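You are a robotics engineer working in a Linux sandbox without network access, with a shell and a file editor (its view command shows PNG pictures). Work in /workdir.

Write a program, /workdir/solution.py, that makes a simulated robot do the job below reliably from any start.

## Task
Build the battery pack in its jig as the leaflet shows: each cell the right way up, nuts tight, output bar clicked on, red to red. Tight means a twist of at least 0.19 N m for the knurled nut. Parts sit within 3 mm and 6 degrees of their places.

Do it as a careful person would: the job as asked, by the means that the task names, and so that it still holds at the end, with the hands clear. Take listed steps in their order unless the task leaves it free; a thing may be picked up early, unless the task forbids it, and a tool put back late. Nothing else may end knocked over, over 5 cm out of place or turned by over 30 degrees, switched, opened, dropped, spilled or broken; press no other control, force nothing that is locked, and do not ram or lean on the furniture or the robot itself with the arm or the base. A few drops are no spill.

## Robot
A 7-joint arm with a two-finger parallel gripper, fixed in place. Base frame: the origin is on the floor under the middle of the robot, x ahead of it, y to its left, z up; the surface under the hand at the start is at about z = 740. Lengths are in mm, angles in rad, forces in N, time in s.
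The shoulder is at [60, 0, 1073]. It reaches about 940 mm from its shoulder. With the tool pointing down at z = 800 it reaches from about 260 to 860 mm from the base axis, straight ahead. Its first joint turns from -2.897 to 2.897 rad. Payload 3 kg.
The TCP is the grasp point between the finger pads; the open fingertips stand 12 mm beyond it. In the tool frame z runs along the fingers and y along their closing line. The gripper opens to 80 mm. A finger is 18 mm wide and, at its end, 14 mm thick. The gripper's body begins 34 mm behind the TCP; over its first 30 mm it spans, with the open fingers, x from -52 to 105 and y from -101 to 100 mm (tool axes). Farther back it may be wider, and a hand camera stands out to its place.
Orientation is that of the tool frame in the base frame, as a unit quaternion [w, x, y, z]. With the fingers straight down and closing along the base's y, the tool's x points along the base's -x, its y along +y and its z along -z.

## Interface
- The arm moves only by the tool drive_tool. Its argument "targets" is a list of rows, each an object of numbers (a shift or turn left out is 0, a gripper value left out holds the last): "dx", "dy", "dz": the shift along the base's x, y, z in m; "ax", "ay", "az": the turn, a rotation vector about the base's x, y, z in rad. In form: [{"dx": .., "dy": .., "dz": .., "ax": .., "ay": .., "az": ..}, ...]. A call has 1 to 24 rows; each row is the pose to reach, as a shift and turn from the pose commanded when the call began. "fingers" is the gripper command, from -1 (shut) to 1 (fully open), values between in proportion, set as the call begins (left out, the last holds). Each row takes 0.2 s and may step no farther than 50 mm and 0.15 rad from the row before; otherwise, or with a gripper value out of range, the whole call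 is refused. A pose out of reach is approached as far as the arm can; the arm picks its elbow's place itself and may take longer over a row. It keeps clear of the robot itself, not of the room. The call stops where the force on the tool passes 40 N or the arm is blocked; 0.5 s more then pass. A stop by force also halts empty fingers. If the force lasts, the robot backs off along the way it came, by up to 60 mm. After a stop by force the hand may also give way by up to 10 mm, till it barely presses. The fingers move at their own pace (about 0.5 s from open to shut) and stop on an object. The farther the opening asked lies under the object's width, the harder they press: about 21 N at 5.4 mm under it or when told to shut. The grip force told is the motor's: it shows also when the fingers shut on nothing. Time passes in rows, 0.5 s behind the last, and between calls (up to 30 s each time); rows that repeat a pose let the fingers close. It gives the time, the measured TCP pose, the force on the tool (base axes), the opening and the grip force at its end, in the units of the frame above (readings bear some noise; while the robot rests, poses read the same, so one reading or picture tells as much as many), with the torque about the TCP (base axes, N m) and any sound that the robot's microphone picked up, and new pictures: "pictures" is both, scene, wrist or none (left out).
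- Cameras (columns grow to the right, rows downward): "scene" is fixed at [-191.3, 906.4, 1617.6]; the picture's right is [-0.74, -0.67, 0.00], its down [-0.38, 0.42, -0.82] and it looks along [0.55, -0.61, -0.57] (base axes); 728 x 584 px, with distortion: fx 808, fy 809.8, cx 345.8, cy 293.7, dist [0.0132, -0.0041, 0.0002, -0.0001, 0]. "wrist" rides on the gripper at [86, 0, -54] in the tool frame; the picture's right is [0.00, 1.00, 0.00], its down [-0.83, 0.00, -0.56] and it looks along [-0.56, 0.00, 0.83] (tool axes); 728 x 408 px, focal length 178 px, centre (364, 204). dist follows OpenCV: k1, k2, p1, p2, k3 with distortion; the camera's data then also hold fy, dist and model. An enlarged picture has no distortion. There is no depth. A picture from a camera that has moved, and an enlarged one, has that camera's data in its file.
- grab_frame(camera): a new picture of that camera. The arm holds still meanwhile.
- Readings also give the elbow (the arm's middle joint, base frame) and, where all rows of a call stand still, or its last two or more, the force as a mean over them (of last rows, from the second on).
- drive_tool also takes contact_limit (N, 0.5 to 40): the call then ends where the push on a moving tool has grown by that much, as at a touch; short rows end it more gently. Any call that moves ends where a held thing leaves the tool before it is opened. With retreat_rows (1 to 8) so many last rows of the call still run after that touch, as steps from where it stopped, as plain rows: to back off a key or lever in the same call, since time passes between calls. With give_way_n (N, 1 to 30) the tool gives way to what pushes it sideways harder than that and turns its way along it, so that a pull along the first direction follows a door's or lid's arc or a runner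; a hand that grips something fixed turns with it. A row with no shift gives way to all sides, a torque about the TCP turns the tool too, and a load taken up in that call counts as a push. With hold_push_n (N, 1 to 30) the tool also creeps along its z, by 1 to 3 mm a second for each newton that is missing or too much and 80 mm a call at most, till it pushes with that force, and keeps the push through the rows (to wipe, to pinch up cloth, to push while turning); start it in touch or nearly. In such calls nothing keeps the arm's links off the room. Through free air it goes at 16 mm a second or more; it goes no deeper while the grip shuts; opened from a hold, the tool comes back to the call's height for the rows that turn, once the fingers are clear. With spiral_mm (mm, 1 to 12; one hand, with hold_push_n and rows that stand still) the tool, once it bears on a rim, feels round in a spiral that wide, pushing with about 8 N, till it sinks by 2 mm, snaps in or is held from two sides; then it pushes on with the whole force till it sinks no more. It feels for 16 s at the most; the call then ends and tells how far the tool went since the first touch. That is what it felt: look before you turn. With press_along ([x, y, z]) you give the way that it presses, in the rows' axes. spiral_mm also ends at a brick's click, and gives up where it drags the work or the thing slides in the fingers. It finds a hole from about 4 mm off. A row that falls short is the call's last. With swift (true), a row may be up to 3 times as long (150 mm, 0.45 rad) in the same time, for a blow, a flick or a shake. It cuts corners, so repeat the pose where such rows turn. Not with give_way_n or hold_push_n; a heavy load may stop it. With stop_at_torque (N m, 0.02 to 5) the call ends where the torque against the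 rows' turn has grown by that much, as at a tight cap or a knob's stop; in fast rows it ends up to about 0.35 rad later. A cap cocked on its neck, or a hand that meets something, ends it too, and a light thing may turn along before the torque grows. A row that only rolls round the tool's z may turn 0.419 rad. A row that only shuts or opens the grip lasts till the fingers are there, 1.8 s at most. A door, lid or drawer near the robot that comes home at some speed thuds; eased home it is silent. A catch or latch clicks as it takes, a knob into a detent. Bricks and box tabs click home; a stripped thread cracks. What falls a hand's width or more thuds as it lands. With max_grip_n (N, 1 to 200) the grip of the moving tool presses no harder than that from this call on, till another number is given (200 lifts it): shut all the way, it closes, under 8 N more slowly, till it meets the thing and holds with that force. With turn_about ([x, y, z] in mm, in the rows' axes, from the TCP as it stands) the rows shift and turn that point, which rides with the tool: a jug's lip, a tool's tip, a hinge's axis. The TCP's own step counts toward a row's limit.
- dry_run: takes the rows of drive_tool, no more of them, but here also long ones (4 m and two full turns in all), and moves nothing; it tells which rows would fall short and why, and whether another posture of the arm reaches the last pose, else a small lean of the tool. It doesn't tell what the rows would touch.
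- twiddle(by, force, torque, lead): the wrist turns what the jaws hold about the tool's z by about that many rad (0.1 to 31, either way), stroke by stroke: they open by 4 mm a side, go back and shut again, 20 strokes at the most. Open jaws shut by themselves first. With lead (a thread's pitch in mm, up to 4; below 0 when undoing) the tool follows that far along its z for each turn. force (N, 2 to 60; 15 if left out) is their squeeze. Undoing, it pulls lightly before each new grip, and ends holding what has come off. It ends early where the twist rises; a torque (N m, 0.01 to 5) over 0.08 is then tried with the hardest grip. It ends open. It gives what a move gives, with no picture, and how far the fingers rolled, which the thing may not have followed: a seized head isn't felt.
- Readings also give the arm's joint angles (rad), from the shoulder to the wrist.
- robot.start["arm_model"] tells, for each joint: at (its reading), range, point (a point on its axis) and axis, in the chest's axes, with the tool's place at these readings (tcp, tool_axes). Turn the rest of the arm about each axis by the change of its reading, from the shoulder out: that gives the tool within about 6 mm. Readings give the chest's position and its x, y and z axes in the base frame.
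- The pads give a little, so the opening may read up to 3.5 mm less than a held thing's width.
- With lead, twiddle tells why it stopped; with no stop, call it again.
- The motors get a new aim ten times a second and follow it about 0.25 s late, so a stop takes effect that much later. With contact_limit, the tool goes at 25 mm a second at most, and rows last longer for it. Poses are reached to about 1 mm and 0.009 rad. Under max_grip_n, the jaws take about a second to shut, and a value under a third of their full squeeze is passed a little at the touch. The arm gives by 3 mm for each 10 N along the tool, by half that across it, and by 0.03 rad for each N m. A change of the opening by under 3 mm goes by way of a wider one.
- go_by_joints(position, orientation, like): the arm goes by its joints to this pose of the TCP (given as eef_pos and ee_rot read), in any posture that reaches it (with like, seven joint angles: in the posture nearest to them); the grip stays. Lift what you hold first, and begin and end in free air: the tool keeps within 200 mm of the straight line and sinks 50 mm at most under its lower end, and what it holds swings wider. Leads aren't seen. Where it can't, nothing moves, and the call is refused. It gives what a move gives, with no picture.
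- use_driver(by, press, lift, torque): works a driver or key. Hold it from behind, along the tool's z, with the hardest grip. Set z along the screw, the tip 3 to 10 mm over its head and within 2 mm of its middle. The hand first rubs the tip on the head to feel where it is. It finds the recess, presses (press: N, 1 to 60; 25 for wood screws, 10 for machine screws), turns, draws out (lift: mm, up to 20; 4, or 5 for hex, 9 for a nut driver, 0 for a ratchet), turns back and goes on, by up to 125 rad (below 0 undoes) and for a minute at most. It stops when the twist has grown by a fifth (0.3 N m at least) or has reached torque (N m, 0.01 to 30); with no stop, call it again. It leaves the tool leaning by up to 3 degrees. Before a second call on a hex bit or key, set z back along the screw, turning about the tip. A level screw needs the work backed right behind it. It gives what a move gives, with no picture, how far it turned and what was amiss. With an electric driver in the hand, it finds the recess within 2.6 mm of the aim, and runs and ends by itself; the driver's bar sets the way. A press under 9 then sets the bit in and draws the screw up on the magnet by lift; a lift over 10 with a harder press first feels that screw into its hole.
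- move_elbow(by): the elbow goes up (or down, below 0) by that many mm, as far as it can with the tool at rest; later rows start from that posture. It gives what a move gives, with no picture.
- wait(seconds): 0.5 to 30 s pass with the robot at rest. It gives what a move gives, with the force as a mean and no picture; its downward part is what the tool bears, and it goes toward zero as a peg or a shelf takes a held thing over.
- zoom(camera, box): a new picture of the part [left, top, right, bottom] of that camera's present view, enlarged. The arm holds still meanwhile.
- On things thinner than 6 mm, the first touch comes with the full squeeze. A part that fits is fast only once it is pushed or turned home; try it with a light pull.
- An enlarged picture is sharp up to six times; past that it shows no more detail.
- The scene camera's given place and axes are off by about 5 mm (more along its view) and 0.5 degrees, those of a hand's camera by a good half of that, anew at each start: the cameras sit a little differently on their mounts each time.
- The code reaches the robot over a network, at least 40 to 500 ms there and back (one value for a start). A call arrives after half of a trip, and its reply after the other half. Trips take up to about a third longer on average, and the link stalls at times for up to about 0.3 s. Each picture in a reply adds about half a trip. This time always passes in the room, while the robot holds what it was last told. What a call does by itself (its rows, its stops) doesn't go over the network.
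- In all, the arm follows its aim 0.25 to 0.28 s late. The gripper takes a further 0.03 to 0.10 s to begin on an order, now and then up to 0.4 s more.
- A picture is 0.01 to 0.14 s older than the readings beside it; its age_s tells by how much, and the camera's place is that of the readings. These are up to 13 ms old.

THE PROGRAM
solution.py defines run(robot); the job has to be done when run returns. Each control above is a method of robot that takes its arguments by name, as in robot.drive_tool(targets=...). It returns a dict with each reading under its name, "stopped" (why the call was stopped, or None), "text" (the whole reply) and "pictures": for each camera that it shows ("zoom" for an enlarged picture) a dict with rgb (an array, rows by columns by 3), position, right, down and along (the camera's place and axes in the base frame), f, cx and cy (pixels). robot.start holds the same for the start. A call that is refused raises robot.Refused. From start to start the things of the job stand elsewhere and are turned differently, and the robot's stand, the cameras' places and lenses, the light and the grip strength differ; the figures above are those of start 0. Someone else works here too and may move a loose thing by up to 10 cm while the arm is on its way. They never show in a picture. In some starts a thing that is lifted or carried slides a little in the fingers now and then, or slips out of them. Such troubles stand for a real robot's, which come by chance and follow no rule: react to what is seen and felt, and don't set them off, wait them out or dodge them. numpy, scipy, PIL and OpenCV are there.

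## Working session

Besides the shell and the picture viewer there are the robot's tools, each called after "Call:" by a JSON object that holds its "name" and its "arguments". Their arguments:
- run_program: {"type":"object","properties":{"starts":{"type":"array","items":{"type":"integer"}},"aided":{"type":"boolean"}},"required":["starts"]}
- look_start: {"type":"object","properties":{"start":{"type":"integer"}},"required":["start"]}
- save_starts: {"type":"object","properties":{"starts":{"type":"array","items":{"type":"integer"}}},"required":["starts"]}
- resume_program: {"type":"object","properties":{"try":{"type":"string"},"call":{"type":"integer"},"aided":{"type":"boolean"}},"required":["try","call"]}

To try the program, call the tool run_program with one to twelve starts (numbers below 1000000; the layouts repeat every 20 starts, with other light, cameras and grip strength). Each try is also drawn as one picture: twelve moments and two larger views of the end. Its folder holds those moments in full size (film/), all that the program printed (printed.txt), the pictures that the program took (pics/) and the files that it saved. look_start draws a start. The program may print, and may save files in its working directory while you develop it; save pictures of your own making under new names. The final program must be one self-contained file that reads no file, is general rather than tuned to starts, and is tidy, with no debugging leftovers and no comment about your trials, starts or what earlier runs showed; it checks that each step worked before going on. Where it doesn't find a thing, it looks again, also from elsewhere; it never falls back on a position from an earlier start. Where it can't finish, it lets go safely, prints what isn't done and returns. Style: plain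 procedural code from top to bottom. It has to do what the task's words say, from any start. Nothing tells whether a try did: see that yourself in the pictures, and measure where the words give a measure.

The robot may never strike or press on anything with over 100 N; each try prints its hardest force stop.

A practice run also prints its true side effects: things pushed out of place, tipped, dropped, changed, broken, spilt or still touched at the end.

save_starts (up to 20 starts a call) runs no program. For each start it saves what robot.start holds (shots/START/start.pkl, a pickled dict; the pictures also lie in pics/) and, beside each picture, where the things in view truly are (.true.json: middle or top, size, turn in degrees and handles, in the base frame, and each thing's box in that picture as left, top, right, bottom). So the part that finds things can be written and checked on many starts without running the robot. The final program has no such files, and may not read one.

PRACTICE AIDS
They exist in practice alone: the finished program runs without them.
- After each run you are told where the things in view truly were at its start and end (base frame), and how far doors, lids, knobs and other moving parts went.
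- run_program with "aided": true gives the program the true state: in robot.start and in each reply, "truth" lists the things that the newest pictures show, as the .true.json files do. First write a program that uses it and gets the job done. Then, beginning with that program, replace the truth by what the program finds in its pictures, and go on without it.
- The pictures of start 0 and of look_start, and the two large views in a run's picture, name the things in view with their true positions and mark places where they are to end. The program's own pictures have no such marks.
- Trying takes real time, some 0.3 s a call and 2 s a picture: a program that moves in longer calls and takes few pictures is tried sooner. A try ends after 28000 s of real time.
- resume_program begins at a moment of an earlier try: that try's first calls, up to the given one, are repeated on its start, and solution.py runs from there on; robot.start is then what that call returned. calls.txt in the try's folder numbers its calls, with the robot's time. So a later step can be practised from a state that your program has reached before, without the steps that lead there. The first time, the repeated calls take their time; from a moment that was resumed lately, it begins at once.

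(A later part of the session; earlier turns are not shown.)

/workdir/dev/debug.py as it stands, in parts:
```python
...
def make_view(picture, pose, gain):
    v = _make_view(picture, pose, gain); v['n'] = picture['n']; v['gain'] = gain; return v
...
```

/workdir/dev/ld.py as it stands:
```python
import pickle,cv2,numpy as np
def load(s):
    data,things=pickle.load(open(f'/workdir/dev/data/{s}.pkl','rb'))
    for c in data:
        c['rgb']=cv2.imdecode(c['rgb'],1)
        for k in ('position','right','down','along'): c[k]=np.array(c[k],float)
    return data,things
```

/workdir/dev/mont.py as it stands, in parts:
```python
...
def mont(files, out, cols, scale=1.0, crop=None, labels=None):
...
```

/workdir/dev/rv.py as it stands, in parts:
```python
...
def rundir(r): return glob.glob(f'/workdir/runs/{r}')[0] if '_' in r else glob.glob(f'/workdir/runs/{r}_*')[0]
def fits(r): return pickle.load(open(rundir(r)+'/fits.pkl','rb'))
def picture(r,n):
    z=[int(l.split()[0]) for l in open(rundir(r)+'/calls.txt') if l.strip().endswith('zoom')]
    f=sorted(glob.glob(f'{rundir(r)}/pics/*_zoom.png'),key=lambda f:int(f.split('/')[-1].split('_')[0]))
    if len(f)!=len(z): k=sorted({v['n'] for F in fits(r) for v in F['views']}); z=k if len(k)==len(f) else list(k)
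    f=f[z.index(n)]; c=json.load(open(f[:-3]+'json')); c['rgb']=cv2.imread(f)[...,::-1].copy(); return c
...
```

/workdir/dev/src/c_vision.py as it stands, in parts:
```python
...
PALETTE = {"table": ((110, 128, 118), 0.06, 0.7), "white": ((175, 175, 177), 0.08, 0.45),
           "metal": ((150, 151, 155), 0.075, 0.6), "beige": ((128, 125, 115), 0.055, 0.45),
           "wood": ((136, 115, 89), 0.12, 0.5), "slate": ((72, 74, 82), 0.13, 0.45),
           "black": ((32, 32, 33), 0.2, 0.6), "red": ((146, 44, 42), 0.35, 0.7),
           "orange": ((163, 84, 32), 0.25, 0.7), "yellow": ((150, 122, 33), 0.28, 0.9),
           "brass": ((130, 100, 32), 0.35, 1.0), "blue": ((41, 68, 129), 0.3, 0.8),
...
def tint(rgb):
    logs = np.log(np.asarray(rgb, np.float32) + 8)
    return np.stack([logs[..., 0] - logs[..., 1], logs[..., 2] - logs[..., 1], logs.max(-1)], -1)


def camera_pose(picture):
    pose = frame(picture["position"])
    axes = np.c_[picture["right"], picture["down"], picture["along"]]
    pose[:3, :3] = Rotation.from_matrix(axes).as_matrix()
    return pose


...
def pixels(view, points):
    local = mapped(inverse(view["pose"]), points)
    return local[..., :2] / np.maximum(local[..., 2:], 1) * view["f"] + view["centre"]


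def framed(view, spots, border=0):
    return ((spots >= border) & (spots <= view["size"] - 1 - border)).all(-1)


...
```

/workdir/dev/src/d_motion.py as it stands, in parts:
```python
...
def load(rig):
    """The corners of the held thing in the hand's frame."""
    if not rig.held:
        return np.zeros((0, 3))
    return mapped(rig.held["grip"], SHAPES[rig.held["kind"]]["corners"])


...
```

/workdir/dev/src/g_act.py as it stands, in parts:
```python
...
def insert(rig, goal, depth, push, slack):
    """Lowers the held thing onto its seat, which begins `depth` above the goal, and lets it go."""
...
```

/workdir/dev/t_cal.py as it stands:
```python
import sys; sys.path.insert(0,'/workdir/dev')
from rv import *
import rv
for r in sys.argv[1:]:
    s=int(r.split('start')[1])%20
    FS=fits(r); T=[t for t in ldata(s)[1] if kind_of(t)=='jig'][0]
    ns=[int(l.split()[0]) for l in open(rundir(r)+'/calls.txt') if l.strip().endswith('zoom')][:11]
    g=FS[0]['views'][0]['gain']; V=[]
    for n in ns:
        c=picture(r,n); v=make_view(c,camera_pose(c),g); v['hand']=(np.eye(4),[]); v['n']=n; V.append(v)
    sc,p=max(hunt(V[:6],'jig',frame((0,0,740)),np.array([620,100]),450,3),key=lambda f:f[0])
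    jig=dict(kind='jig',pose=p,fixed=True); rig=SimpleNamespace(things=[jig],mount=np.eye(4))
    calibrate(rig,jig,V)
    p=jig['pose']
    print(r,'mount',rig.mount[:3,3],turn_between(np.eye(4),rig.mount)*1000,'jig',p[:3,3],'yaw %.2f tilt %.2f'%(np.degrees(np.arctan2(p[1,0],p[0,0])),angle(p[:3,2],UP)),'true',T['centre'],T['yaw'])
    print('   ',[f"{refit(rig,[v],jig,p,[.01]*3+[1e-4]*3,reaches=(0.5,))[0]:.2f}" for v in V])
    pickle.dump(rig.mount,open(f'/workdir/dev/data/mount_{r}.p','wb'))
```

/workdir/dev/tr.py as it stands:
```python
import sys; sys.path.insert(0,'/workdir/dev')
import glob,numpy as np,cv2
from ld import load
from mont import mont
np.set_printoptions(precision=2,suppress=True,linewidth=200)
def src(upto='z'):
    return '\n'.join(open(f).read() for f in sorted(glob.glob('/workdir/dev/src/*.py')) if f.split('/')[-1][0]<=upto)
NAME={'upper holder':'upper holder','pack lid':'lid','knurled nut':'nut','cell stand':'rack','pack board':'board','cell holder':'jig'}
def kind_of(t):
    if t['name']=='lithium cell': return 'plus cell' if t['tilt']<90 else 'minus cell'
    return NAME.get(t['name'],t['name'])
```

```bash
cd /workdir; sed -i "s/; T=\[t for t in ldata(s)\[1\] if kind_of(t)=='jig'\]\[0\]//; s/,'true',T\['centre'\],T\['yaw'\])/)/" dev/t_cal.py; export OMP_NUM_THREADS=1; time python3 dev/t_cal.py 019_start0 019_start1 019_start2 019_start4 019_start5; cat shots/0/pics/*scene.true.json | python3 -c "
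import json,sys
d=json.load(sys.stdin); print(type(d)); 
for t in (d if isinstance(d,list) else d.get('things',d)): print(t['name'],end='; ')"; grep -o '"name": "[^"]*"' -rh shots | sort | uniq -c
```

```text
019_start0 mount [-2.02 -1.79 -0.62] [-3.91 -1.57 -3.32] jig [620.82 119.92 739.97] yaw 90.01 tilt 0.04
    ['0.89', '0.96', '0.92', '0.96', '0.93', '0.95', '0.94', '0.96', '1.00', '0.97', '1.00']
019_start1 mount [ 2.61  1.68 -4.17] [-0.25  2.94  1.83] jig [669.29  69.96 739.85] yaw 90.00 tilt 0.05
    ['0.92', '0.97', '0.92', '0.97', '0.97', '0.94', '1.00', '0.94', '0.99', '0.97', '1.00']
019_start2 mount [-1.95 -5.34  2.7 ] [0.6  3.   3.52] jig [620.68  69.65 740.05] yaw 90.05 tilt 0.06
    ['0.91', '0.96', '0.77', '0.95', '0.94', '0.94', '0.86', '0.95', '0.86', '0.97', '0.98']
019_start4 mount [-0.75 -1.49  2.27] [-5.36 -1.03 -2.7 ] jig [619.32 120.45 739.96] yaw 89.96 tilt 0.06
    ['0.91', '0.92', '0.84', '0.92', '0.92', '0.93', '0.94', '0.95', '0.90', '0.88', '0.98']
019_start5 mount [ 0.25 -1.27  3.12] [ 2.21  1.65 -0.77] jig [619.62 120.4  739.87] yaw 90.00 tilt 0.04
    ['0.95', '0.93', '0.93', '0.98', '0.96', '0.94', '0.99', '0.97', '1.00', '0.97', '0.99']
<class 'dict'>
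lithium cell; lithium cell; lithium cell; lithium cell; lithium cell; lithium cell; lithium cell; lithium cell; upper holder; red bus bar; blue bus bar; black bus bar; pack lid; knurled nut; knurled nut; output bar;      40 "name": "black bus bar"
     40 "name": "blue bus bar"
     80 "name": "knurled nut"
    320 "name": "lithium cell"
     40 "name": "output bar"
     40 "name": "pack lid"
     40 "name": "red bus bar"
     40 "name": "upper holder"
real	0m19.408s
user	0m18.795s
sys	0m0.400s
```

```bash
cd /workdir; grep -n -B6 -A1 "left the tool" runs/019_start1/log.txt | cut -c1-260; grep -h "look_in_hand ->" runs/019_start1/log.txt | cut -c1-100; grep -n -B4 "!! install\|out of reach" runs/019_start5/log.txt | cut -c1-330 | head -30
```

```text
291-[140 304s]   settled 1 [0.7 0.  0.3] [ 0. -2. -2.]
292-[141 306s]     . drive 4 {'fingers': -1.0} [651.2, 311.6, 810.5] F [0.2, -0.2, 0.6] gap 20.7 
293-[142 308s]     . drive 7 {'contact_limit': 20} [650.4, 311.0, 835.4] F [-0.4, 0.7, -0.1] gap 20.7 
294-[142 308s] plan_place
295-[142 308s] plan_place -> [690.7  82.7 815.1] twist 112 lean 0 (0.3s)
296-[142 308s] insert 17 10 2
297:[143 310s]     . drive 15 {} [654.3, 297.4, 932.1] F [1.5, -2.8, 0.9] gap 0.1 stopped in row 7: the held thing left the tool; the commanded pose is now the measured one
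298-[143 310s] !! insert the minus cell is not in the fingers
--
720-[353 733s]   settled 1 [ 0.3  0.5 -0.1] [-1.  5.  1.]
721-[354 735s]     . drive 4 {'fingers': -1.0} [668.0, -225.1, 768.2] F [0.1, -0.2, 0.3] gap 11.0 
722-[355 737s]     . drive 7 {'contact_limit': 20} [668.6, -225.8, 794.5] F [0.4, -1.5, 0.0] gap 11.0 
723-[355 737s] plan_place
724-[355 737s] plan_place -> [669.6  29.6 841.8] twist 27 lean 0 (0.0s)
725-[355 737s] insert 5 6 1.5
726:[356 740s]     . drive 15 {} [670.1, -172.9, 899.3] F [1.7, 1.8, 1.1] gap 0.0 heard: thud|stopped in row 8: the held thing left the tool; the commanded pose is now the measured one
727-[356 740s] !! insert the black bus bar is not in the fingers
[67 162s] look_in_hand -> [ 0.46  0.27 65.06] (1.1s)
[91 210s] look_in_hand -> [ 0.19 -0.09 64.58] (1.3s)
[120 263s] look_in_hand -> [-0.46 -0.08 65.75] (1.2s)
[186 408s] look_in_hand -> [-0.33 -0.74 65.23] (1.2s)
[211 460s] look_in_hand -> [-0.28  0.28 65.6 ] (1.6s)
[238 515s] look_in_hand -> [ 1.29  0.26 65.99] (1.6s)
[266 569s] look_in_hand -> [ 0.08  0.49 65.66] (1.1s)
[296 627s] look_in_hand -> [ 0.31  0.75 64.81] (1.2s)
[328 686s] look_in_hand -> [ 0.15  0.91 18.28] (1.3s)
744-[389 809s]   fit measure_nut [389] nut 0.84 moved [-0.   0.1  2.8] [ 0.4 -0.7  0. ] [619.5  39.  835.2] tilt 0.4 yaw 0.4 err [0.5 1.  0.8] true tilt 0 yaw -78.0 
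745-[389 809s]   fit measure_nut [389] nut 0.84 moved [ 0.   0.2 -3.2] [ 0.4 -0.7  0. ] [619.5  39.  835.2] tilt 0.4 yaw 0.4 err [0.5 1.  0.8] true tilt 0 yaw -78.0 
746-[389 809s] measure_nut -> 3.66 (1.7s)
747-[389 809s] twiddle nut 19.829300026845758
748:[390 812s]     . drive 7 {} [618.8, 37.4, 849.4] F [-0.5, 0.8, -0.8] gap 38.6 out of reach, approached as far as the arm can: row 5 (row 5: joint 7 at its end (1 is at the shoulder); short by 0.0 mm and 0.07 rad)
749:[391 814s]     . drive 3 {} [619.7, 38.8, 849.3] F [0.1, 0.2, -0.6] gap 38.6 out of reach, approached as far as the arm can: row 2 (row 2: joint 7 at its end (1 is at the shoulder); short by 2.0 mm and 0.105 rad)
750:[392 814s]     . drive 3 {} [619.4, 38.7, 849.1] F [1.0, 0.5, 0.1] gap 38.6 out of reach, approached as far as the arm can: row 1 (row 1: joint 7 at its end (1 is at the shoulder); short by 1.0 mm and 0.052 rad)
751:[393 816s]     . drive 3 {} [619.5, 38.7, 849.1] F [-0.1, 0.2, -0.5] gap 38.6 out of reach, approached as far as the arm can: row 2 (row 2: joint 7 at its end (1 is at the shoulder); short by 2.0 mm and 0.087 rad)
752:[394 817s]     . drive 3 {} [619.4, 38.7, 849.0] F [-0.3, 0.2, -0.4] gap 38.6 out of reach, approached as far as the arm can: row 2 (row 2: joint 7 at its end (1 is at the shoulder); short by 1.0 mm and 0.087 rad)
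753:[395 818s]     . drive 3 {} [619.4, 38.7, 849.0] F [0.3, 1.1, 0.1] gap 38.6 out of reach, approached as far as the arm can: row 2 (row 2: joint 7 at its end (1 is at the shoulder); short by 2.0 mm and 0.087 rad)
--
758-[397 879s]   fit measure_nut [397] nut 0.92 moved [-0.3  0.5  2.8] [ 0.4 -0.7 -0. ] [619.2  39.3 832.5] tilt 0.4 yaw 0.3 err [0.2 1.3 0.1] true tilt 0 yaw 120.0 
759-[397 879s]   fit measure_nut [397] nut 0.92 moved [-0.3  0.5 -3.2] [ 0.5 -0.7 -0. ] [619.3  39.4 832.5] tilt 0.4 yaw 0.3 err [0.2 1.3 0.1] true tilt 0 yaw 120.0 
760-[397 879s] measure_nut -> 0.96 (1.6s)
761-[397 879s] install nut (82, 0, 98)
762:[398 883s]     . drive 24 {} [623.6, 16.7, 906.0] F [-0.4, 0.7, -1.5] gap 38.5 out of reach, approached as far as the arm can: row 12 (row 12: joint 2, 7 at its end (1 is at the shoulder); short by 5.0 mm and 0.122 rad)
763:[399 884s]     . drive 24 {} [623.4, 15.4, 906.4] F [-0.9, 0.4, -0.5] gap 38.5 out of reach, approached as far as the arm can: row 1 (row 1: joint 2, 7 at its end (1 is at the shoulder); short by 7.0 mm and 0.14 rad)
764:[400 885s]     . drive 6 {} [622.5, 13.4, 907.4] F [0.9, 0.4, -0.6] gap 38.5 out of reach, approached as far as the arm can: row 2 (row 2: joint 2, 7 at its end (1 is at the shoulder); short by 4.0 mm and 0.052 rad)
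```

```bash
cd /workdir; sed -n 700,830p runs/019_start5/log.txt | cut -c1-250
```

```text
[367 712s]     . drive 9 {'contact_limit': 5} [686.8, -200.4, 764.0] F [-0.4, 0.0, 0.3] gap 36.4 
[368 713s]     . drive 2 {} [687.5, -200.2, 760.2] F [0.2, 0.2, -0.2] gap 36.4 
[368 713s]   settled 1 [ 0.3 -0.3 -0.6] [-3.  5.  2.]
[369 715s]     . drive 4 {'fingers': -1.0} [687.4, -200.2, 760.2] F [0.0, 0.0, -0.4] gap 24.2 
[370 717s]     . drive 7 {'contact_limit': 20} [686.0, -198.3, 785.7] F [0.4, -0.7, -0.7] gap 24.2 
[370 717s] plan_place
[370 717s] plan_place -> [619.5  38.4 852.2] twist 41 lean 0 (0.0s)
[370 717s] insert 8 8 4
[371 721s]     . drive 15 {} [620.1, 37.0, 899.2] F [0.3, -0.5, 0.1] gap 24.2 
[371 721s] look_in_hand
[372 721s]   fit look_in_hand [372] nut 0.97 moved [-0.2 -0.1  0.1] [ 0.  -0.2 -0. ] [619.9  36.9 884.9] tilt 0.3 yaw -0.2 err [-0.1 -0.2  0.4] true tilt 1 yaw -79.0 
[372 721s] look_in_hand -> [ 0.25  0.04 14.31] (1.1s)
[373 722s]     . drive 2 {} [619.4, 38.5, 899.4] F [-0.4, -0.5, 0.5] gap 24.2 
[373 722s]   settled 1 [-0.3  0.  -0.5] [ 1. -6.  3.]
[374 725s]     . drive 9 {'contact_limit': 5} [620.4, 37.6, 864.3] F [-0.3, 0.2, 0.0] gap 24.2 
[375 726s]     . drive 2 {} [620.0, 38.6, 863.4] F [0.2, -0.6, 0.1] gap 24.2 
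[375 726s]   settled 1 [0.3 0.1 0.3] [-1.  4.  3.]
[376 728s]     . drive 10 {'contact_limit': 8} [619.9, 38.5, 852.1] F [0.5, -0.9, 1.3] gap 24.2 stopped in row 9: the force on the tool changed by as much as was asked; the commanded pose now lies on the row's line, as far along as the tool got
[376 728s]   height -0.02 off [0.22 0.05]
[376 728s]   height -0.02 off [0.22 0.05]
[377 730s]     . drive 4 {'fingers': -0.20499999999999996} [619.6, 39.3, 851.8] F [0.8, 0.7, -0.1] gap 32.2 
[378 732s]     . drive 7 {'contact_limit': 10} [619.4, 39.1, 878.2] F [0.0, 0.5, 0.1] gap 32.2 
[378 732s] look_back nut
[379 733s]     . drive 2 {} [619.2, 38.4, 901.1] F [0.6, 0.0, -0.6] gap 32.2 
[380 735s]     . drive 4 {'fingers': 1.0} [619.2, 38.5, 901.1] F [0.8, -0.3, -0.4] gap 80.0 
[381 735s]   fit look_back [381] jig 0.91 moved [0.2 0.2 0. ] [-0.   0.  -0.1] [619.4 120.6 739.9] tilt 0.0 yaw 90.0  
[381 735s]   fit look_back [381] nut 0.86 moved [-0.2  0.5 -0.1] [-0.3  0.7  0.1] [619.5  38.9 837.7] tilt 0.4 yaw 0.3 err [-0.4  0.9  0.2] true tilt 0 yaw -79.0 
[381 735s]   seated True [-0.   0.3 -0.2]
[381 735s] measure_nut nut
[382 735s]   fit measure_nut [382] nut 0.83 moved [ 0.1 -0.  -0.1] [-0.2  0.1 -0. ] [619.6  38.9 837.5] tilt 0.6 yaw 0.3 err [-0.3  0.9  0.1] true tilt 0 yaw -79.0 
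[382 735s]   fit measure_nut [382] nut 0.84 moved [0.1 0.  2.8] [-0.2  0.1 -0. ] [619.6  38.9 837.5] tilt 0.6 yaw 0.3 err [-0.3  0.9  0. ] true tilt 0 yaw -79.0 
[382 735s]   fit measure_nut [382] nut 0.83 moved [ 0.1 -0.  -3.1] [-0.2  0.1 -0. ] [619.6  38.8 837.5] tilt 0.6 yaw 0.3 err [-0.3  0.9  0.1] true tilt 0 yaw -79.0 
[382 735s] measure_nut -> 5.89 (1.1s)
[382 735s] twiddle nut 33.84950457459238
[383 738s]     . drive 4 {} [620.5, 38.4, 876.0] F [-0.5, 0.8, 0.4] gap 80.0 
[384 739s]     . drive 4 {'fingers': -0.09999999999999998} [620.5, 38.3, 876.0] F [-0.1, 1.3, -0.5] gap 35.9 
[385 740s]     . drive 2 {} [620.0, 39.7, 877.7] F [0.2, -0.1, -0.1] gap 35.9 
[385 740s]   settled 1 [0.4 0.8 0.2] [-2. -1. -1.]
[386 743s]     . drive 8 {'contact_limit': 5} [618.5, 40.1, 851.5] F [0.3, 0.2, -0.1] gap 35.9 
[387 744s]     . drive 2 {} [619.6, 38.6, 852.8] F [0.1, -0.1, -0.3] gap 35.9 
[387 744s]   settled 1 [-0.  -0.3  0.3] [ 7.  3. -1.]
[388 809s]     . twidd 0 {'by': 31.0, 'force': 15, 'torque': 0.3, 'lead': 1} [619.2, 37.8, 850.4] F [0.5, 0.4, -0.2] gap 38.6 fingers rolled: 18.85|strokes: 7
[388 809s] measure_nut nut
[389 809s]   fit measure_nut [389] nut 0.84 moved [-0.   0.2 -0.2] [ 0.4 -0.7  0. ] [619.5  39.  835.2] tilt 0.4 yaw 0.4 err [0.5 1.  0.8] true tilt 0 yaw -78.0 
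[389 809s]   fit measure_nut [389] nut 0.84 moved [-0.   0.1  2.8] [ 0.4 -0.7  0. ] [619.5  39.  835.2] tilt 0.4 yaw 0.4 err [0.5 1.  0.8] true tilt 0 yaw -78.0 
[389 809s]   fit measure_nut [389] nut 0.84 moved [ 0.   0.2 -3.2] [ 0.4 -0.7  0. ] [619.5  39.  835.2] tilt 0.4 yaw 0.4 err [0.5 1.  0.8] true tilt 0 yaw -78.0 
[389 809s] measure_nut -> 3.66 (1.7s)
[389 809s] twiddle nut 19.829300026845758
[390 812s]     . drive 7 {} [618.8, 37.4, 849.4] F [-0.5, 0.8, -0.8] gap 38.6 out of reach, approached as far as the arm can: row 5 (row 5: joint 7 at its end (1 is at the shoulder); short by 0.0 mm and 0.07 rad)
[391 814s]     . drive 3 {} [619.7, 38.8, 849.3] F [0.1, 0.2, -0.6] gap 38.6 out of reach, approached as far as the arm can: row 2 (row 2: joint 7 at its end (1 is at the shoulder); short by 2.0 mm and 0.105 rad)
[392 814s]     . drive 3 {} [619.4, 38.7, 849.1] F [1.0, 0.5, 0.1] gap 38.6 out of reach, approached as far as the arm can: row 1 (row 1: joint 7 at its end (1 is at the shoulder); short by 1.0 mm and 0.052 rad)
[393 816s]     . drive 3 {} [619.5, 38.7, 849.1] F [-0.1, 0.2, -0.5] gap 38.6 out of reach, approached as far as the arm can: row 2 (row 2: joint 7 at its end (1 is at the shoulder); short by 2.0 mm and 0.087 rad)
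[394 817s]     . drive 3 {} [619.4, 38.7, 849.0] F [-0.3, 0.2, -0.4] gap 38.6 out of reach, approached as far as the arm can: row 2 (row 2: joint 7 at its end (1 is at the shoulder); short by 1.0 mm and 0.087 rad)
[395 818s]     . drive 3 {} [619.4, 38.7, 849.0] F [0.3, 1.1, 0.1] gap 38.6 out of reach, approached as far as the arm can: row 2 (row 2: joint 7 at its end (1 is at the shoulder); short by 2.0 mm and 0.087 rad)
[395 818s]   settled 6 [-0.2 -0.2 -1.2] [ 4. -1. 96.]
[396 879s]     . twidd 0 {'by': 19.829300026845758, 'force': 15, 'torque': 0.3, 'lead': 1} [618.5, 37.8, 847.7] F [0.4, -0.2, 0.2] gap 38.5 fingers rolled: 15.359|strokes: 6
[396 879s] measure_nut nut
[397 879s]   fit measure_nut [397] nut 0.92 moved [-0.3  0.5 -0.2] [ 0.4 -0.7 -0. ] [619.3  39.3 832.5] tilt 0.4 yaw 0.3 err [0.2 1.3 0.1] true tilt 0 yaw 120.0 
[397 879s]   fit measure_nut [397] nut 0.92 moved [-0.3  0.5  2.8] [ 0.4 -0.7 -0. ] [619.2  39.3 832.5] tilt 0.4 yaw 0.3 err [0.2 1.3 0.1] true tilt 0 yaw 120.0 
[397 879s]   fit measure_nut [397] nut 0.92 moved [-0.3  0.5 -3.2] [ 0.5 -0.7 -0. ] [619.3  39.4 832.5] tilt 0.4 yaw 0.3 err [0.2 1.3 0.1] true tilt 0 yaw 120.0 
[397 879s] measure_nut -> 0.96 (1.6s)
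[397 879s] install nut (82, 0, 98)
[398 883s]     . drive 24 {} [623.6, 16.7, 906.0] F [-0.4, 0.7, -1.5] gap 38.5 out of reach, approached as far as the arm can: row 12 (row 12: joint 2, 7 at its end (1 is at the shoulder); short by 5.0 mm and 0.122 rad)
[399 884s]     . drive 24 {} [623.4, 15.4, 906.4] F [-0.9, 0.4, -0.5] gap 38.5 out of reach, approached as far as the arm can: row 1 (row 1: joint 2, 7 at its end (1 is at the shoulder); short by 7.0 mm and 0.14 rad)
[400 885s]     . drive 6 {} [622.5, 13.4, 907.4] F [0.9, 0.4, -0.6] gap 38.5 out of reach, approached as far as the arm can: row 2 (row 2: joint 2, 7 at its end (1 is at the shoulder); short by 4.0 mm and 0.052 rad)
[400 885s] recover 1
[401 886s]     . drive 4 {'fingers': 1.0} [622.6, 13.5, 907.3] F [-0.2, -0.1, 0.9] gap 79.8 
[402 888s]     . drive 5 {} [623.5, 12.7, 1017.1] F [-0.5, 0.6, -0.1] gap 79.8 
[403 892s]     . go_by 0 {} [543.4, -128.8, 1080.5] F [-1.0, -0.5, 0.3] gap 79.8 
[405 895s]     . drive 6 {} [673.7, -176.9, 1080.6] F [-0.7, 0.1, -0.6] gap 79.8 
[407 898s]     . drive 14 {} [672.2, 186.4, 1078.9] F [0.3, 0.2, 0.2] gap 79.8 
[409 902s]     . drive 13 {} [480.9, 484.3, 1081.3] F [0.5, -0.1, 0.2] gap 79.8 
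[411 904s]     . drive 6 {} [399.9, 365.8, 1077.8] F [-0.7, 0.5, -0.3] gap 79.8 
[413 907s]     . drive 10 {} [520.8, 131.8, 1080.3] F [0.3, -0.7, 0.3] gap 79.8 
[414 907s] survey
[414 907s]   fit survey [404, 406, 408, 410, 412, 414] leaflet 0.31 moved [ 1.7 -0.  -0.9] [ 0.  -0.  -0.6] [872.9 154.7 738.9] tilt 0.0 yaw 20.1  score 0.74
[414 907s]   fit survey [404, 406, 408, 410, 412, 414] rack 0.98 moved [-0.7  1.   0. ] [-0.1  0.  -0. ] [605.1 370.1 739.9] tilt 0.1 yaw 89.5  score 0.94
[414 907s]   fit survey [404, 406, 408, 410, 412, 414] board 0.96 moved [-2.3  1.  -0.8] [0.2 0.2 0. ] [ 691.9 -155.8  739.1] tilt 0.2 yaw 83.2  score 0.91
[414 907s]   fit survey [404, 406, 408, 410, 412, 414] output bar 0.96 moved [-0.8  0.   1.2] [-0.1 -0.1  0.4] [694.1 -51.1 745. ] tilt 0.1 yaw 69.7 err [-1.  -0.1 -0.5] true tilt 0 yaw -110.0 score 0.68
[414 907s]   fit survey [404, 406, 408, 410, 412, 414] nut 0.90 moved [0.  2.2 1.4] [-0.  -0.1  0.2] [ 645.1 -248.5  745.6] tilt 0.1 yaw -2.8 err [-1.9  0.5  0.1] true tilt 0 yaw -100.0 score 0.98
[414 907s] survey -> 20 (5.1s)
[415 917s]     . drive 17 {} [690.6, -219.4, 990.6] F [0.1, 0.7, -0.9] gap 79.8 
[417 920s]     . drive 11 {} [654.0, -299.8, 989.4] F [-0.1, 0.0, 0.2] gap 79.8 
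[418 920s]   fit pin_down [416, 418] nut 0.81 moved [ 1.5 -0.   0.5] [-0.3 -1.1 -2.4] [ 646.6 -248.5  746.1] tilt 1.2 yaw -5.2 err [-0.5  0.5  0.7] true tilt 0 yaw -100.0 
[418 920s]   fit pin_down [416, 418] nut 0.81 moved [0.7 0.3 1. ] [-0.3 -2.5  1.1] [ 647.2 -248.7  746.1] tilt 3.2 yaw 0.8 err [-0.2  0.4  0.6] true tilt 0 yaw -100.0 
[418 920s]   fit pin_down [416, 418] nut 0.77 moved [ 0.7 -0.1  1.1] [-1.4 -2.8 -3.1] [ 647.2 -249.   746.1] tilt 3.8 yaw -2.6 err [-0.2  0.3  0.7] true tilt 0 yaw -100.0 
[418 920s]   fit pin_down [416, 418] nut 0.79 moved [ 2.5 -4.2  1.2] [-20.  -11.5  -1.5] [ 646.8 -249.1  746.2] tilt 3.0 yaw -5.1 err [-0.4  0.2  0.7] true tilt 0 yaw -100.0 
[418 920s]   fit pin_down [416, 418] nut 0.80 moved [4.3 0.1 0.3] [ -0.4 -20.6  -0.2] [ 646.5 -248.5  746.1] tilt 0.8 yaw -2.7 err [-0.6  0.5  0.6] true tilt 0 yaw -100.0 
[418 920s]   fit pin_down [416, 418] nut 0.79 moved [2.4 2.4 1.1] [16.2 -9.4 13.7] [ 646.9 -249.2  746.2] tilt 3.3 yaw 10.2 err [-0.4  0.2  0.7] true tilt 0 yaw -100.0 
[418 920s]   fit pin_down [416, 418] nut 0.81 moved [-1.1  3.1  1.2] [13.5  9.3 13.7] [ 647.  -248.9  746.1] tilt 3.2 yaw 9.3 err [-0.3  0.3  0.6] true tilt 0 yaw -100.0 
[418 920s]   fit pin_down [416, 418] nut 0.82 moved [-2.5 -0.1 -0.4] [  5.3  16.2 -12.8] [ 647.3 -248.2  746. ] tilt 3.8 yaw -18.3 err [-0.2  0.7  0.5] true tilt 0 yaw -100.0 
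[418 920s]   fit pin_down [416, 418] nut 0.78 moved [-1.1 -3.1  0.2] [-19.1   6.4   1.8] [ 647.2 -249.   746.1] tilt 4.0 yaw -0.8 err [-0.2  0.3  0.7] true tilt 0 yaw -100.0 
[418 920s]   fit pin_down [416, 418] nut 0.38 moved [ 0.4 -0.2 -0. ] [ 4.4 -0.9  5.2] [ 643.6 -243.   749.3] tilt 42.3 yaw 12.8 err [-0.9  1.5  1.9] true tilt 0 yaw -100.0 
[418 920s]   fit pin_down [416, 418] nut 0.37 moved [-0.1  0.9  0.9] [-0.8  4.9 -6.3] [ 641.6 -245.9  749.8] tilt 44.0 yaw -3.3 err [-0.6  0.9  2.2] true tilt 0 yaw -100.0 
[418 920s]   fit pin_down [416, 418] nut 0.41 moved [-1.2  0.2  0.5] [ 0.2  9.8 -3.2] [ 639.8 -250.3  749. ] tilt 49.4 yaw -15.5 err [-1.6  0.2  0.9] true tilt 0 yaw -100.0 
[418 920s]   fit pin_down [416, 418] nut 0.42 moved [1.8 0.3 1. ] [-0.7 -5.2  5.4] [ 645.6 -253.2  748.7] tilt 38.6 yaw -3.9 err [-0.4  0.5  1.6] true tilt 0 yaw -100.0 
[418 920s]   fit pin_down [416, 418] nut 0.79 moved [-1.2  4.5 -0.6] [32.7 12.   3. ] [ 646.8 -249.7  746.3] tilt 4.9 yaw -3.1 err [-0.4 -0.1  0.9] true tilt 0 yaw -100.0 
[418 920s]   fit pin_down [416, 418] nut 0.78 moved [-4.5  2.4 -2.6] [19.2 30.5 -7. ] [ 647.4 -248.4  746. ] tilt 4.1 yaw -12.5 err [-0.2  0.6  0.5] true tilt 0 yaw -100.0 
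[418 920s]   fit pin_down [416, 418] nut 0.40 moved [0.3 0.9 0.1] [ 6.4 -2.6 -0.9] [ 651.6 -246.   749.1] tilt 45.6 yaw -15.5 err [-0.2  0.6  1.4] true tilt 0 yaw -100.0 
[418 920s]   fit pin_down [416, 418] nut 0.37 moved [0.8 0.9 0.7] [ 5.8 -0.8 -2.6] [ 648.6 -243.   749.5] tilt 46.0 yaw -7.8 err [-0.2  0.9  1.7] true tilt 0 yaw -100.0 
[418 920s]   seated False [  27.9 -450.8  -92. ]
[418 920s] pick nut
[418 920s] plan_grasp nut
[418 920s] plan_grasp -> at [ 0. -0. 15.] pitch 0 open 36.8 [ 646.3 -248.5  760.9] twist 45 lean 4 (0.1s)
[419 924s]     . drive 12 {} [645.9, -246.8, 802.7] F [0.4, 0.5, 0.0] gap 79.8 
[420 925s]     . drive 2 {} [645.7, -249.0, 799.9] F [-0.1, 0.4, -0.2] gap 79.8 
[420 925s]   settled 1 [-0.6 -0.5 -1. ] [ 3. -4. -2.]
[421 925s]   fit pick [421] nut 0.00 moved [ 0. -0.  0.] [ 0.  0. -0.] [ 647.3 -248.2  746. ] tilt 3.8 yaw -22.9 err [  7.8 -60.3   0.5] true tilt 0 yaw -97.0 
[421 925s] !! pick the nut has been moved
[421 925s] recover 2
[422 927s]     . drive 4 {'fingers': 1.0} [645.7, -249.0, 799.9] F [0.4, -0.7, -0.3] gap 79.8 
[423 930s]     . drive 9 {} [645.9, -250.9, 1018.1] F [-0.5, 0.0, 0.3] gap 79.8 
[424 932s]     . go_by 0 {} [479.2, -272.2, 1080.4] F [0.1, 0.7, 0.6] gap 79.8 
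[426 934s]     . drive 6 {} [589.8, -356.4, 1080.9] F [-0.4, -0.4, -0.9] gap 79.8 
[428 938s]     . drive 14 {} [700.7, -13.9, 1077.9] F [-0.1, -0.1, -0.5] gap 79.8 
[430 941s]     . drive 13 {} [609.9, 331.7, 1081.0] F [0.3, -0.1, -0.9] gap 79.8 
[432 944s]     . drive 6 {} [496.6, 241.4, 1078.6] F [-0.6, -0.1, 1.4] gap 79.8 
[434 947s]     . drive 10 {} [537.6, -15.3, 1082.2] F [0.1, -0.3, -0.2] gap 79.8 
[435 947s] survey
[435 947s]   fit survey [425, 427, 429, 431, 433, 435] leaflet 0.13 moved [0.3 0.3 1.1] [-0.2 -0.  -0.2] [925.5 -23.4 741. ] tilt 0.2 yaw 47.9  score 0.67
[435 947s]   fit survey [425, 427, 429, 431, 433, 435] rack 1.00 moved [-0.9  0.9 -0.3] [ 0.1 -0.1  0.1] [605.5 370.7 739.5] tilt 0.2 yaw 89.5  score 0.95
[435 947s]   fit survey [425, 427, 429, 431, 433, 435] board 0.94 moved [-4.   0.5 -1. ] [ 0.1  0.1 -0.1] [ 692.  -155.8  738.9] tilt 0.1 yaw 83.3  score 0.92
[435 947s]   fit survey [425, 427, 429, 431, 433, 435] output bar 0.95 moved [-1.6 -1.1  1.6] [-0.1 -0.2 -0.3] [694.3 -51.3 744.7] tilt 0.2 yaw 69.6 err [-0.8 -0.3 -0.8] true tilt 0 yaw -110.0 score 0.72
[435 947s]   fit survey [425, 427, 429, 431, 433, 435] nut 0.90 moved [-0.7  0.7  1.3] [ 0. -0. -0.] [ 638.7 -187.8  744.9] tilt 0.1 yaw 4.7 err [-0.4  0.2 -0.6] true tilt 0 yaw -97.0 score 0.96
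[435 947s] survey -> 20 (4.8s)
[436 955s]     . drive 13 {} [681.3, -155.6, 988.0] F [0.0, -0.2, 0.3] gap 79.8 
[438 958s]     . drive 11 {} [652.3, -239.5, 991.2] F [-0.5, 1.3, 0.2] gap 79.8 
[439 958s]   fit pin_down [437, 439] nut 0.84 moved [0.6 0.3 1.9] [ -1.3  -0.5 -25.3] [ 639.2 -187.5  746.8] tilt 1.4 yaw -20.6 err [0.2 0.7 1.3] true tilt 0 yaw -97.0 
[439 958s]   fit pin_down [437, 439] nut 0.83 moved [-0.5  0.6  1. ] [  0.7   1.7 -17. ] [ 638.7 -187.   746.7] tilt 1.8 yaw -12.7 err [-0.1  0.9  1.2] true tilt 0 yaw -97.0 
[439 958s]   fit pin_down [437, 439] nut 0.84 moved [-0.1  0.3  1.1] [  0.   -0.1 -25. ] [ 639.1 -187.3  746.7] tilt 0.5 yaw -20.8 err [0.1 0.8 1.3] true tilt 0 yaw -97.0 
[439 958s]   fit pin_down [437, 439] nut 0.81 moved [ 0.8 -2.9  0.3] [-17.1  -6.6  -4.7] [ 638.5 -186.8  746.7] tilt 2.9 yaw 1.7 err [-0.2  1.   1.2] true tilt 0 yaw -97.0 
```

```bash
cd /workdir; cat dev/mont.py; python3 - <<'EOF'
import sys; sys.path.insert(0,'dev')
from rv import *
ims=[]
for r in ('019_start4',):
    ns=[int(l.split()[0]) for l in open(rundir(r)+'/calls.txt') if l.strip().endswith('zoom')][:6]
    ims+=[picture(r,n)['rgb'][...,::-1] for n in ns]
mont(ims,'dev/m1.png',2,1.0)
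EOF
```

```text
import sys, cv2, numpy as np
def mont(files, out, cols, scale=1.0, crop=None, labels=None):
    ims=[]
    for i,f in enumerate(files):
        im=cv2.imread(f) if isinstance(f,str) else f
        if crop: im=im[crop[1]:crop[3],crop[0]:crop[2]]
        im=cv2.resize(im,None,fx=scale,fy=scale,interpolation=cv2.INTER_AREA if scale<1 else cv2.INTER_CUBIC)
        lab = labels[i] if labels else (f.split('/')[-1] if isinstance(f,str) else str(i))
        cv2.putText(im,str(lab),(4,16),0,0.5,(0,255,255),1)
        ims.append(im)
    h=max(i.shape[0] for i in ims); w=max(i.shape[1] for i in ims)
    rows=(len(ims)+cols-1)//cols
    M=np.zeros((rows*h,cols*w,3),np.uint8)
    for k,i in enumerate(ims):
        M[k//cols*h:k//cols*h+i.shape[0],k%cols*w:k%cols*w+i.shape[1]]=i
    cv2.imwrite(out,M)
if __name__=='__main__':
    mont(sys.argv[4:],sys.argv[1],int(sys.argv[2]),float(sys.argv[3]))
```

View /workdir/dev/m1.png

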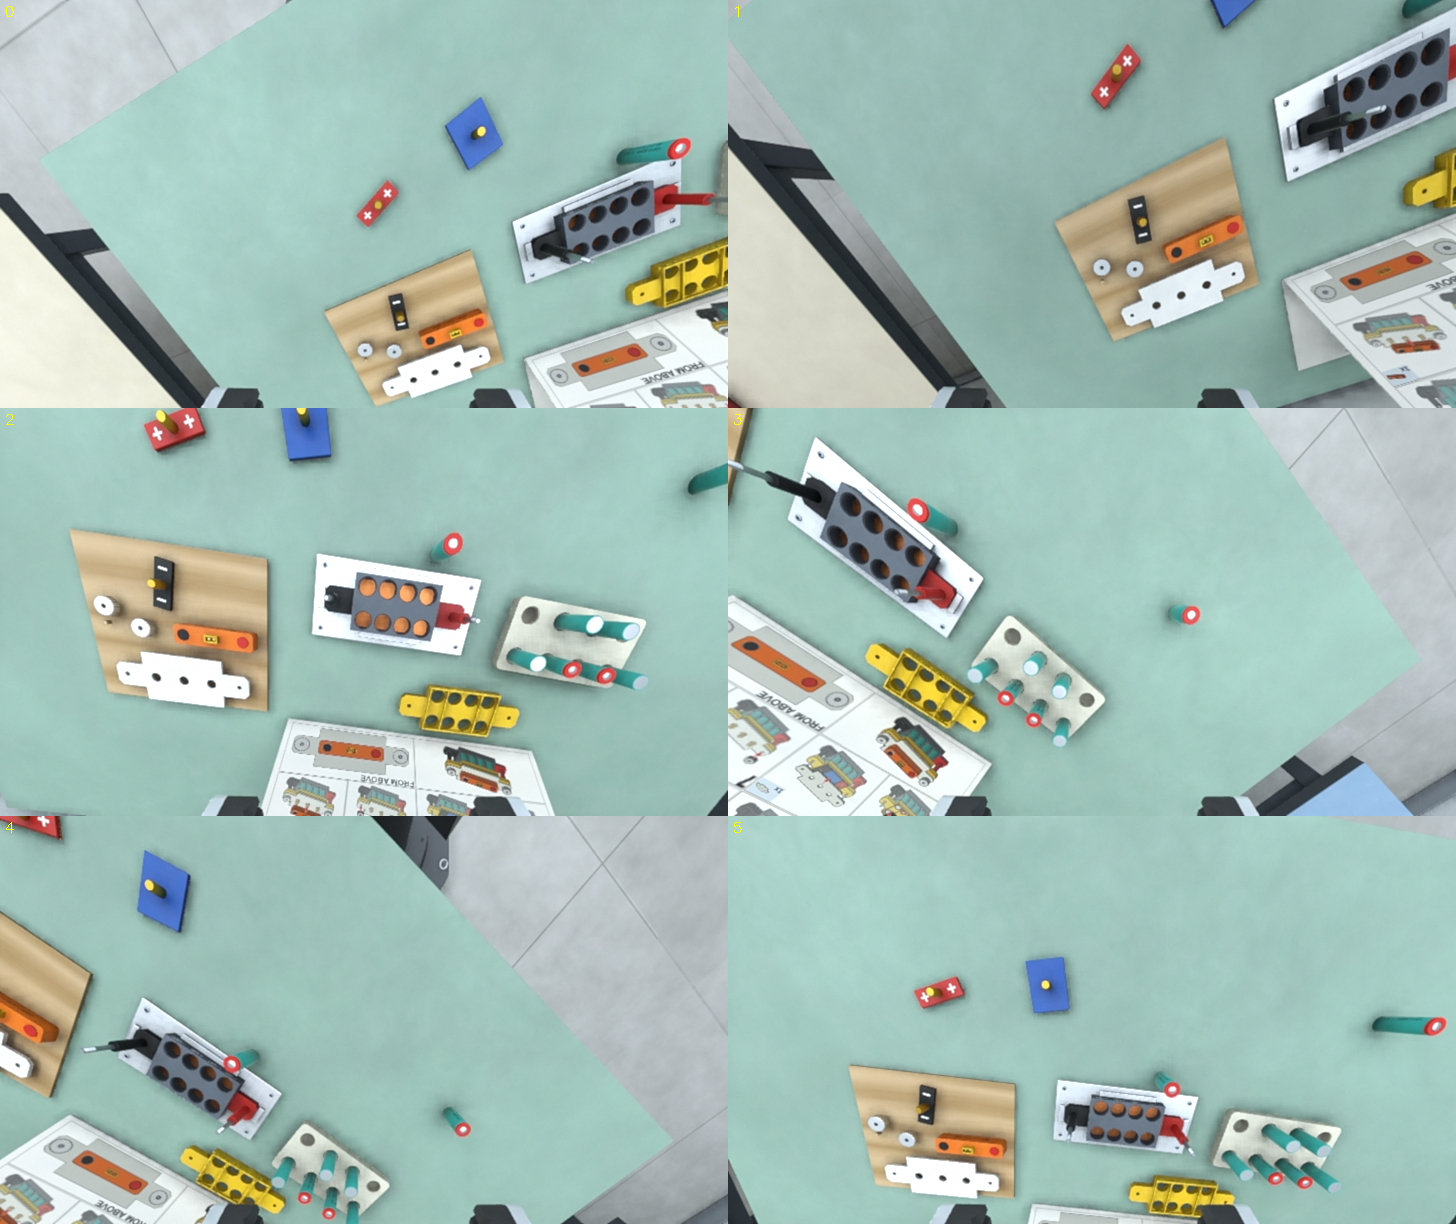

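```bash
cd /workdir; export OMP_NUM_THREADS=1; cat > dev/sv.py <<'EOF'
from rv import *
def survey_views(r,k=0):
    """six survey views of a run with the calibrated mount"""
    ns=[int(l.split()[0]) for l in open(rundir(r)+'/calls.txt') if l.strip().endswith('zoom')][:6]
    import os
    f=f'/workdir/dev/data/mount_{r}.p'
    M=pickle.load(open(f,'rb')) if os.path.exists(f) else None
    S=[F for F in fits(r) if F['who']=='survey']
    V=[]
    for i,n in enumerate(ns):
        c=picture(r,n)
        g=np.float32(PALETTE["table"][0] / np.median(picture(r,ns[0])["rgb"].reshape(-1, 3), axis=0))
        v=make_view(c,camera_pose(c)@M if M is not None else S[0]['views'][i]['pose'] if S else camera_pose(c),g); v['hand']=(np.eye(4),[]); v['n']=n; v['rgb']=c['rgb']; V.append(v)
    return V,ldata(int(r.split('start')[1])%20)[1]
def layout_views(s,n=3):
    data,things=ldata(s)
    g=np.array(PALETTE['table'][0],np.float32)/np.median(np.vstack([c['rgb'].reshape(-1,3) for c in data[:3]]),0).astype(np.float32)
    V=[]
    for c in data[:n]:
        v=make_view(c,camera_pose(c),g); v['hand']=(np.eye(4),[]); v['rgb']=c['rgb']; V.append(v)
    return V,things
EOF
python3 - <<'EOF'
import sys; sys.path.insert(0,'dev')
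from sv import *
def stats(name,V,T):
    for kind,dz,rad in (('minus cell',35,0),('nut',7.5,7.5)):
        P=np.array([np.array(t['centre'])+(rad,0,dz) for t in T if kind_of(t)==kind and t['tilt'] in (0,1,180,179)])
        A=[];R=[]
        for v in V:
            if not len(P): continue
            u=pixels(v,P); ok=framed(v,u,3); u=(u[ok]+.5).astype(int)
            A+=list(v['tint'][u[:,1],u[:,0]]); R+=list(v['rgb'][u[:,1],u[:,0]].max(1))
        if A: A=np.array(A); print(name,kind[:3],'|'.join(' '.join(f'{x:.2f}' for x in np.percentile(A[:,k],[15,50,85])) for k in range(3)),int(np.median(R)),end='   ')
    print()
print(tint(PALETTE['metal'][0]),tint(PALETTE['table'][0]),tint(PALETTE['white'][0]),tint(PALETTE['beige'][0]))
for s in range(6): stats(f'r{s}',*survey_views(f'019_start{s}'))
for s in range(6,20): stats(s,*layout_views(s))
EOF
```

```text
[-0.01  0.02  5.09] [-0.14 -0.08  4.91] [0.   0.01 5.22] [ 0.02 -0.08  4.91]
r0 min -0.02 -0.02 -0.01|0.03 0.03 0.06|5.08 5.25 5.32 184   r0 nut -0.01 -0.01 -0.01|0.01 0.02 0.02|5.08 5.15 5.26 166   
r1 min -0.01 0.00 0.01|0.03 0.03 0.04|4.91 5.00 5.17 152   r1 nut 0.01 0.01 0.02|0.02 0.02 0.03|5.08 5.18 5.26 184   
r2 min -0.02 -0.01 0.00|0.03 0.04 0.04|4.86 4.97 5.18 153   r2 nut -0.00 -0.00 0.01|0.02 0.02 0.03|4.92 5.01 5.10 160   
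r3 min -0.02 -0.02 -0.01|0.02 0.03 0.04|4.88 4.94 5.06 140   r3 nut -0.01 -0.01 0.02|-0.01 0.01 0.03|4.99 5.05 5.20 159   
r4 min -0.04 -0.03 -0.03|0.00 0.02 0.02|4.92 4.98 5.10 224   r4 nut -0.03 -0.02 0.03|-0.04 -0.00 0.00|4.98 5.02 5.17 235   
r5 min -0.01 -0.01 0.00|0.03 0.03 0.04|4.98 5.07 5.19 154   r5 nut 0.00 0.01 0.01|0.02 0.02 0.03|5.02 5.09 5.32 157   
6 min -0.02 -0.02 -0.01|0.04 0.04 0.06|5.25 5.33 5.47 151   6 nut -0.04 -0.02 -0.01|0.01 0.02 0.03|5.14 5.20 5.37 131   
7 min -0.02 -0.01 -0.01|0.02 0.04 0.04|4.99 5.08 5.19 152   7 nut -0.01 -0.01 -0.00|0.02 0.03 0.03|5.20 5.32 5.39 201   
8 min -0.04 -0.03 -0.02|0.01 0.01 0.02|4.95 5.06 5.29 162   8 nut -0.02 -0.02 -0.02|0.00 0.00 0.01|5.00 5.07 5.24 171   
9 min -0.02 -0.02 -0.01|0.02 0.02 0.03|5.04 5.10 5.30 172   9 nut -0.00 0.01 0.01|-0.01 -0.00 0.00|5.37 5.42 5.44 238   
10 min -0.60 -0.05 -0.01|-0.03 0.03 0.03|4.77 4.99 5.10 157   10 nut 0.00 0.01 0.01|0.01 0.02 0.02|5.37 5.39 5.44 238   
11 min -0.10 -0.04 -0.03|0.03 0.04 0.04|5.05 5.15 5.32 170   11 nut -0.01 -0.01 -0.01|0.02 0.03 0.05|5.32 5.39 5.46 229   
12 min -0.06 -0.03 -0.02|0.04 0.05 0.05|5.09 5.18 5.28 156   12 nut -0.01 -0.01 -0.01|0.03 0.03 0.04|5.18 5.25 5.36 169   
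13 min -0.06 -0.03 -0.01|0.02 0.03 0.03|4.99 5.10 5.21 144   13 nut 0.02 0.07 0.11|-0.13 -0.07 -0.00|4.87 5.00 5.13 127   
14 min -0.02 -0.02 -0.01|0.04 0.05 0.09|5.15 5.31 5.53 187   14 nut -0.05 -0.01 -0.01|0.01 0.03 0.04|5.06 5.20 5.40 167   
15 min -0.02 -0.02 -0.01|0.04 0.05 0.07|5.05 5.26 5.32 165   15 nut -0.02 -0.01 -0.00|0.03 0.04 0.04|5.17 5.33 5.43 178   
16 min -0.02 -0.02 -0.02|0.03 0.04 0.07|5.06 5.27 5.40 182   16 nut -0.01 -0.01 -0.00|0.01 0.02 0.02|5.40 5.41 5.44 217   
17 min -0.04 -0.03 -0.03|0.02 0.03 0.04|4.97 5.02 5.18 164   17 nut -0.02 -0.02 -0.02|0.01 0.01 0.02|5.21 5.24 5.26 203   
18 min -0.01 -0.01 -0.00|0.03 0.03 0.04|5.04 5.16 5.37 164   18 nut -0.00 0.02 0.02|0.00 0.02 0.02|5.22 5.22 5.27 182   
19 min -0.02 -0.00 0.01|0.02 0.02 0.04|5.08 5.22 5.37 185   19 nut 0.01 0.01 0.01|0.01 0.02 0.02|5.12 5.22 5.30 188   
```

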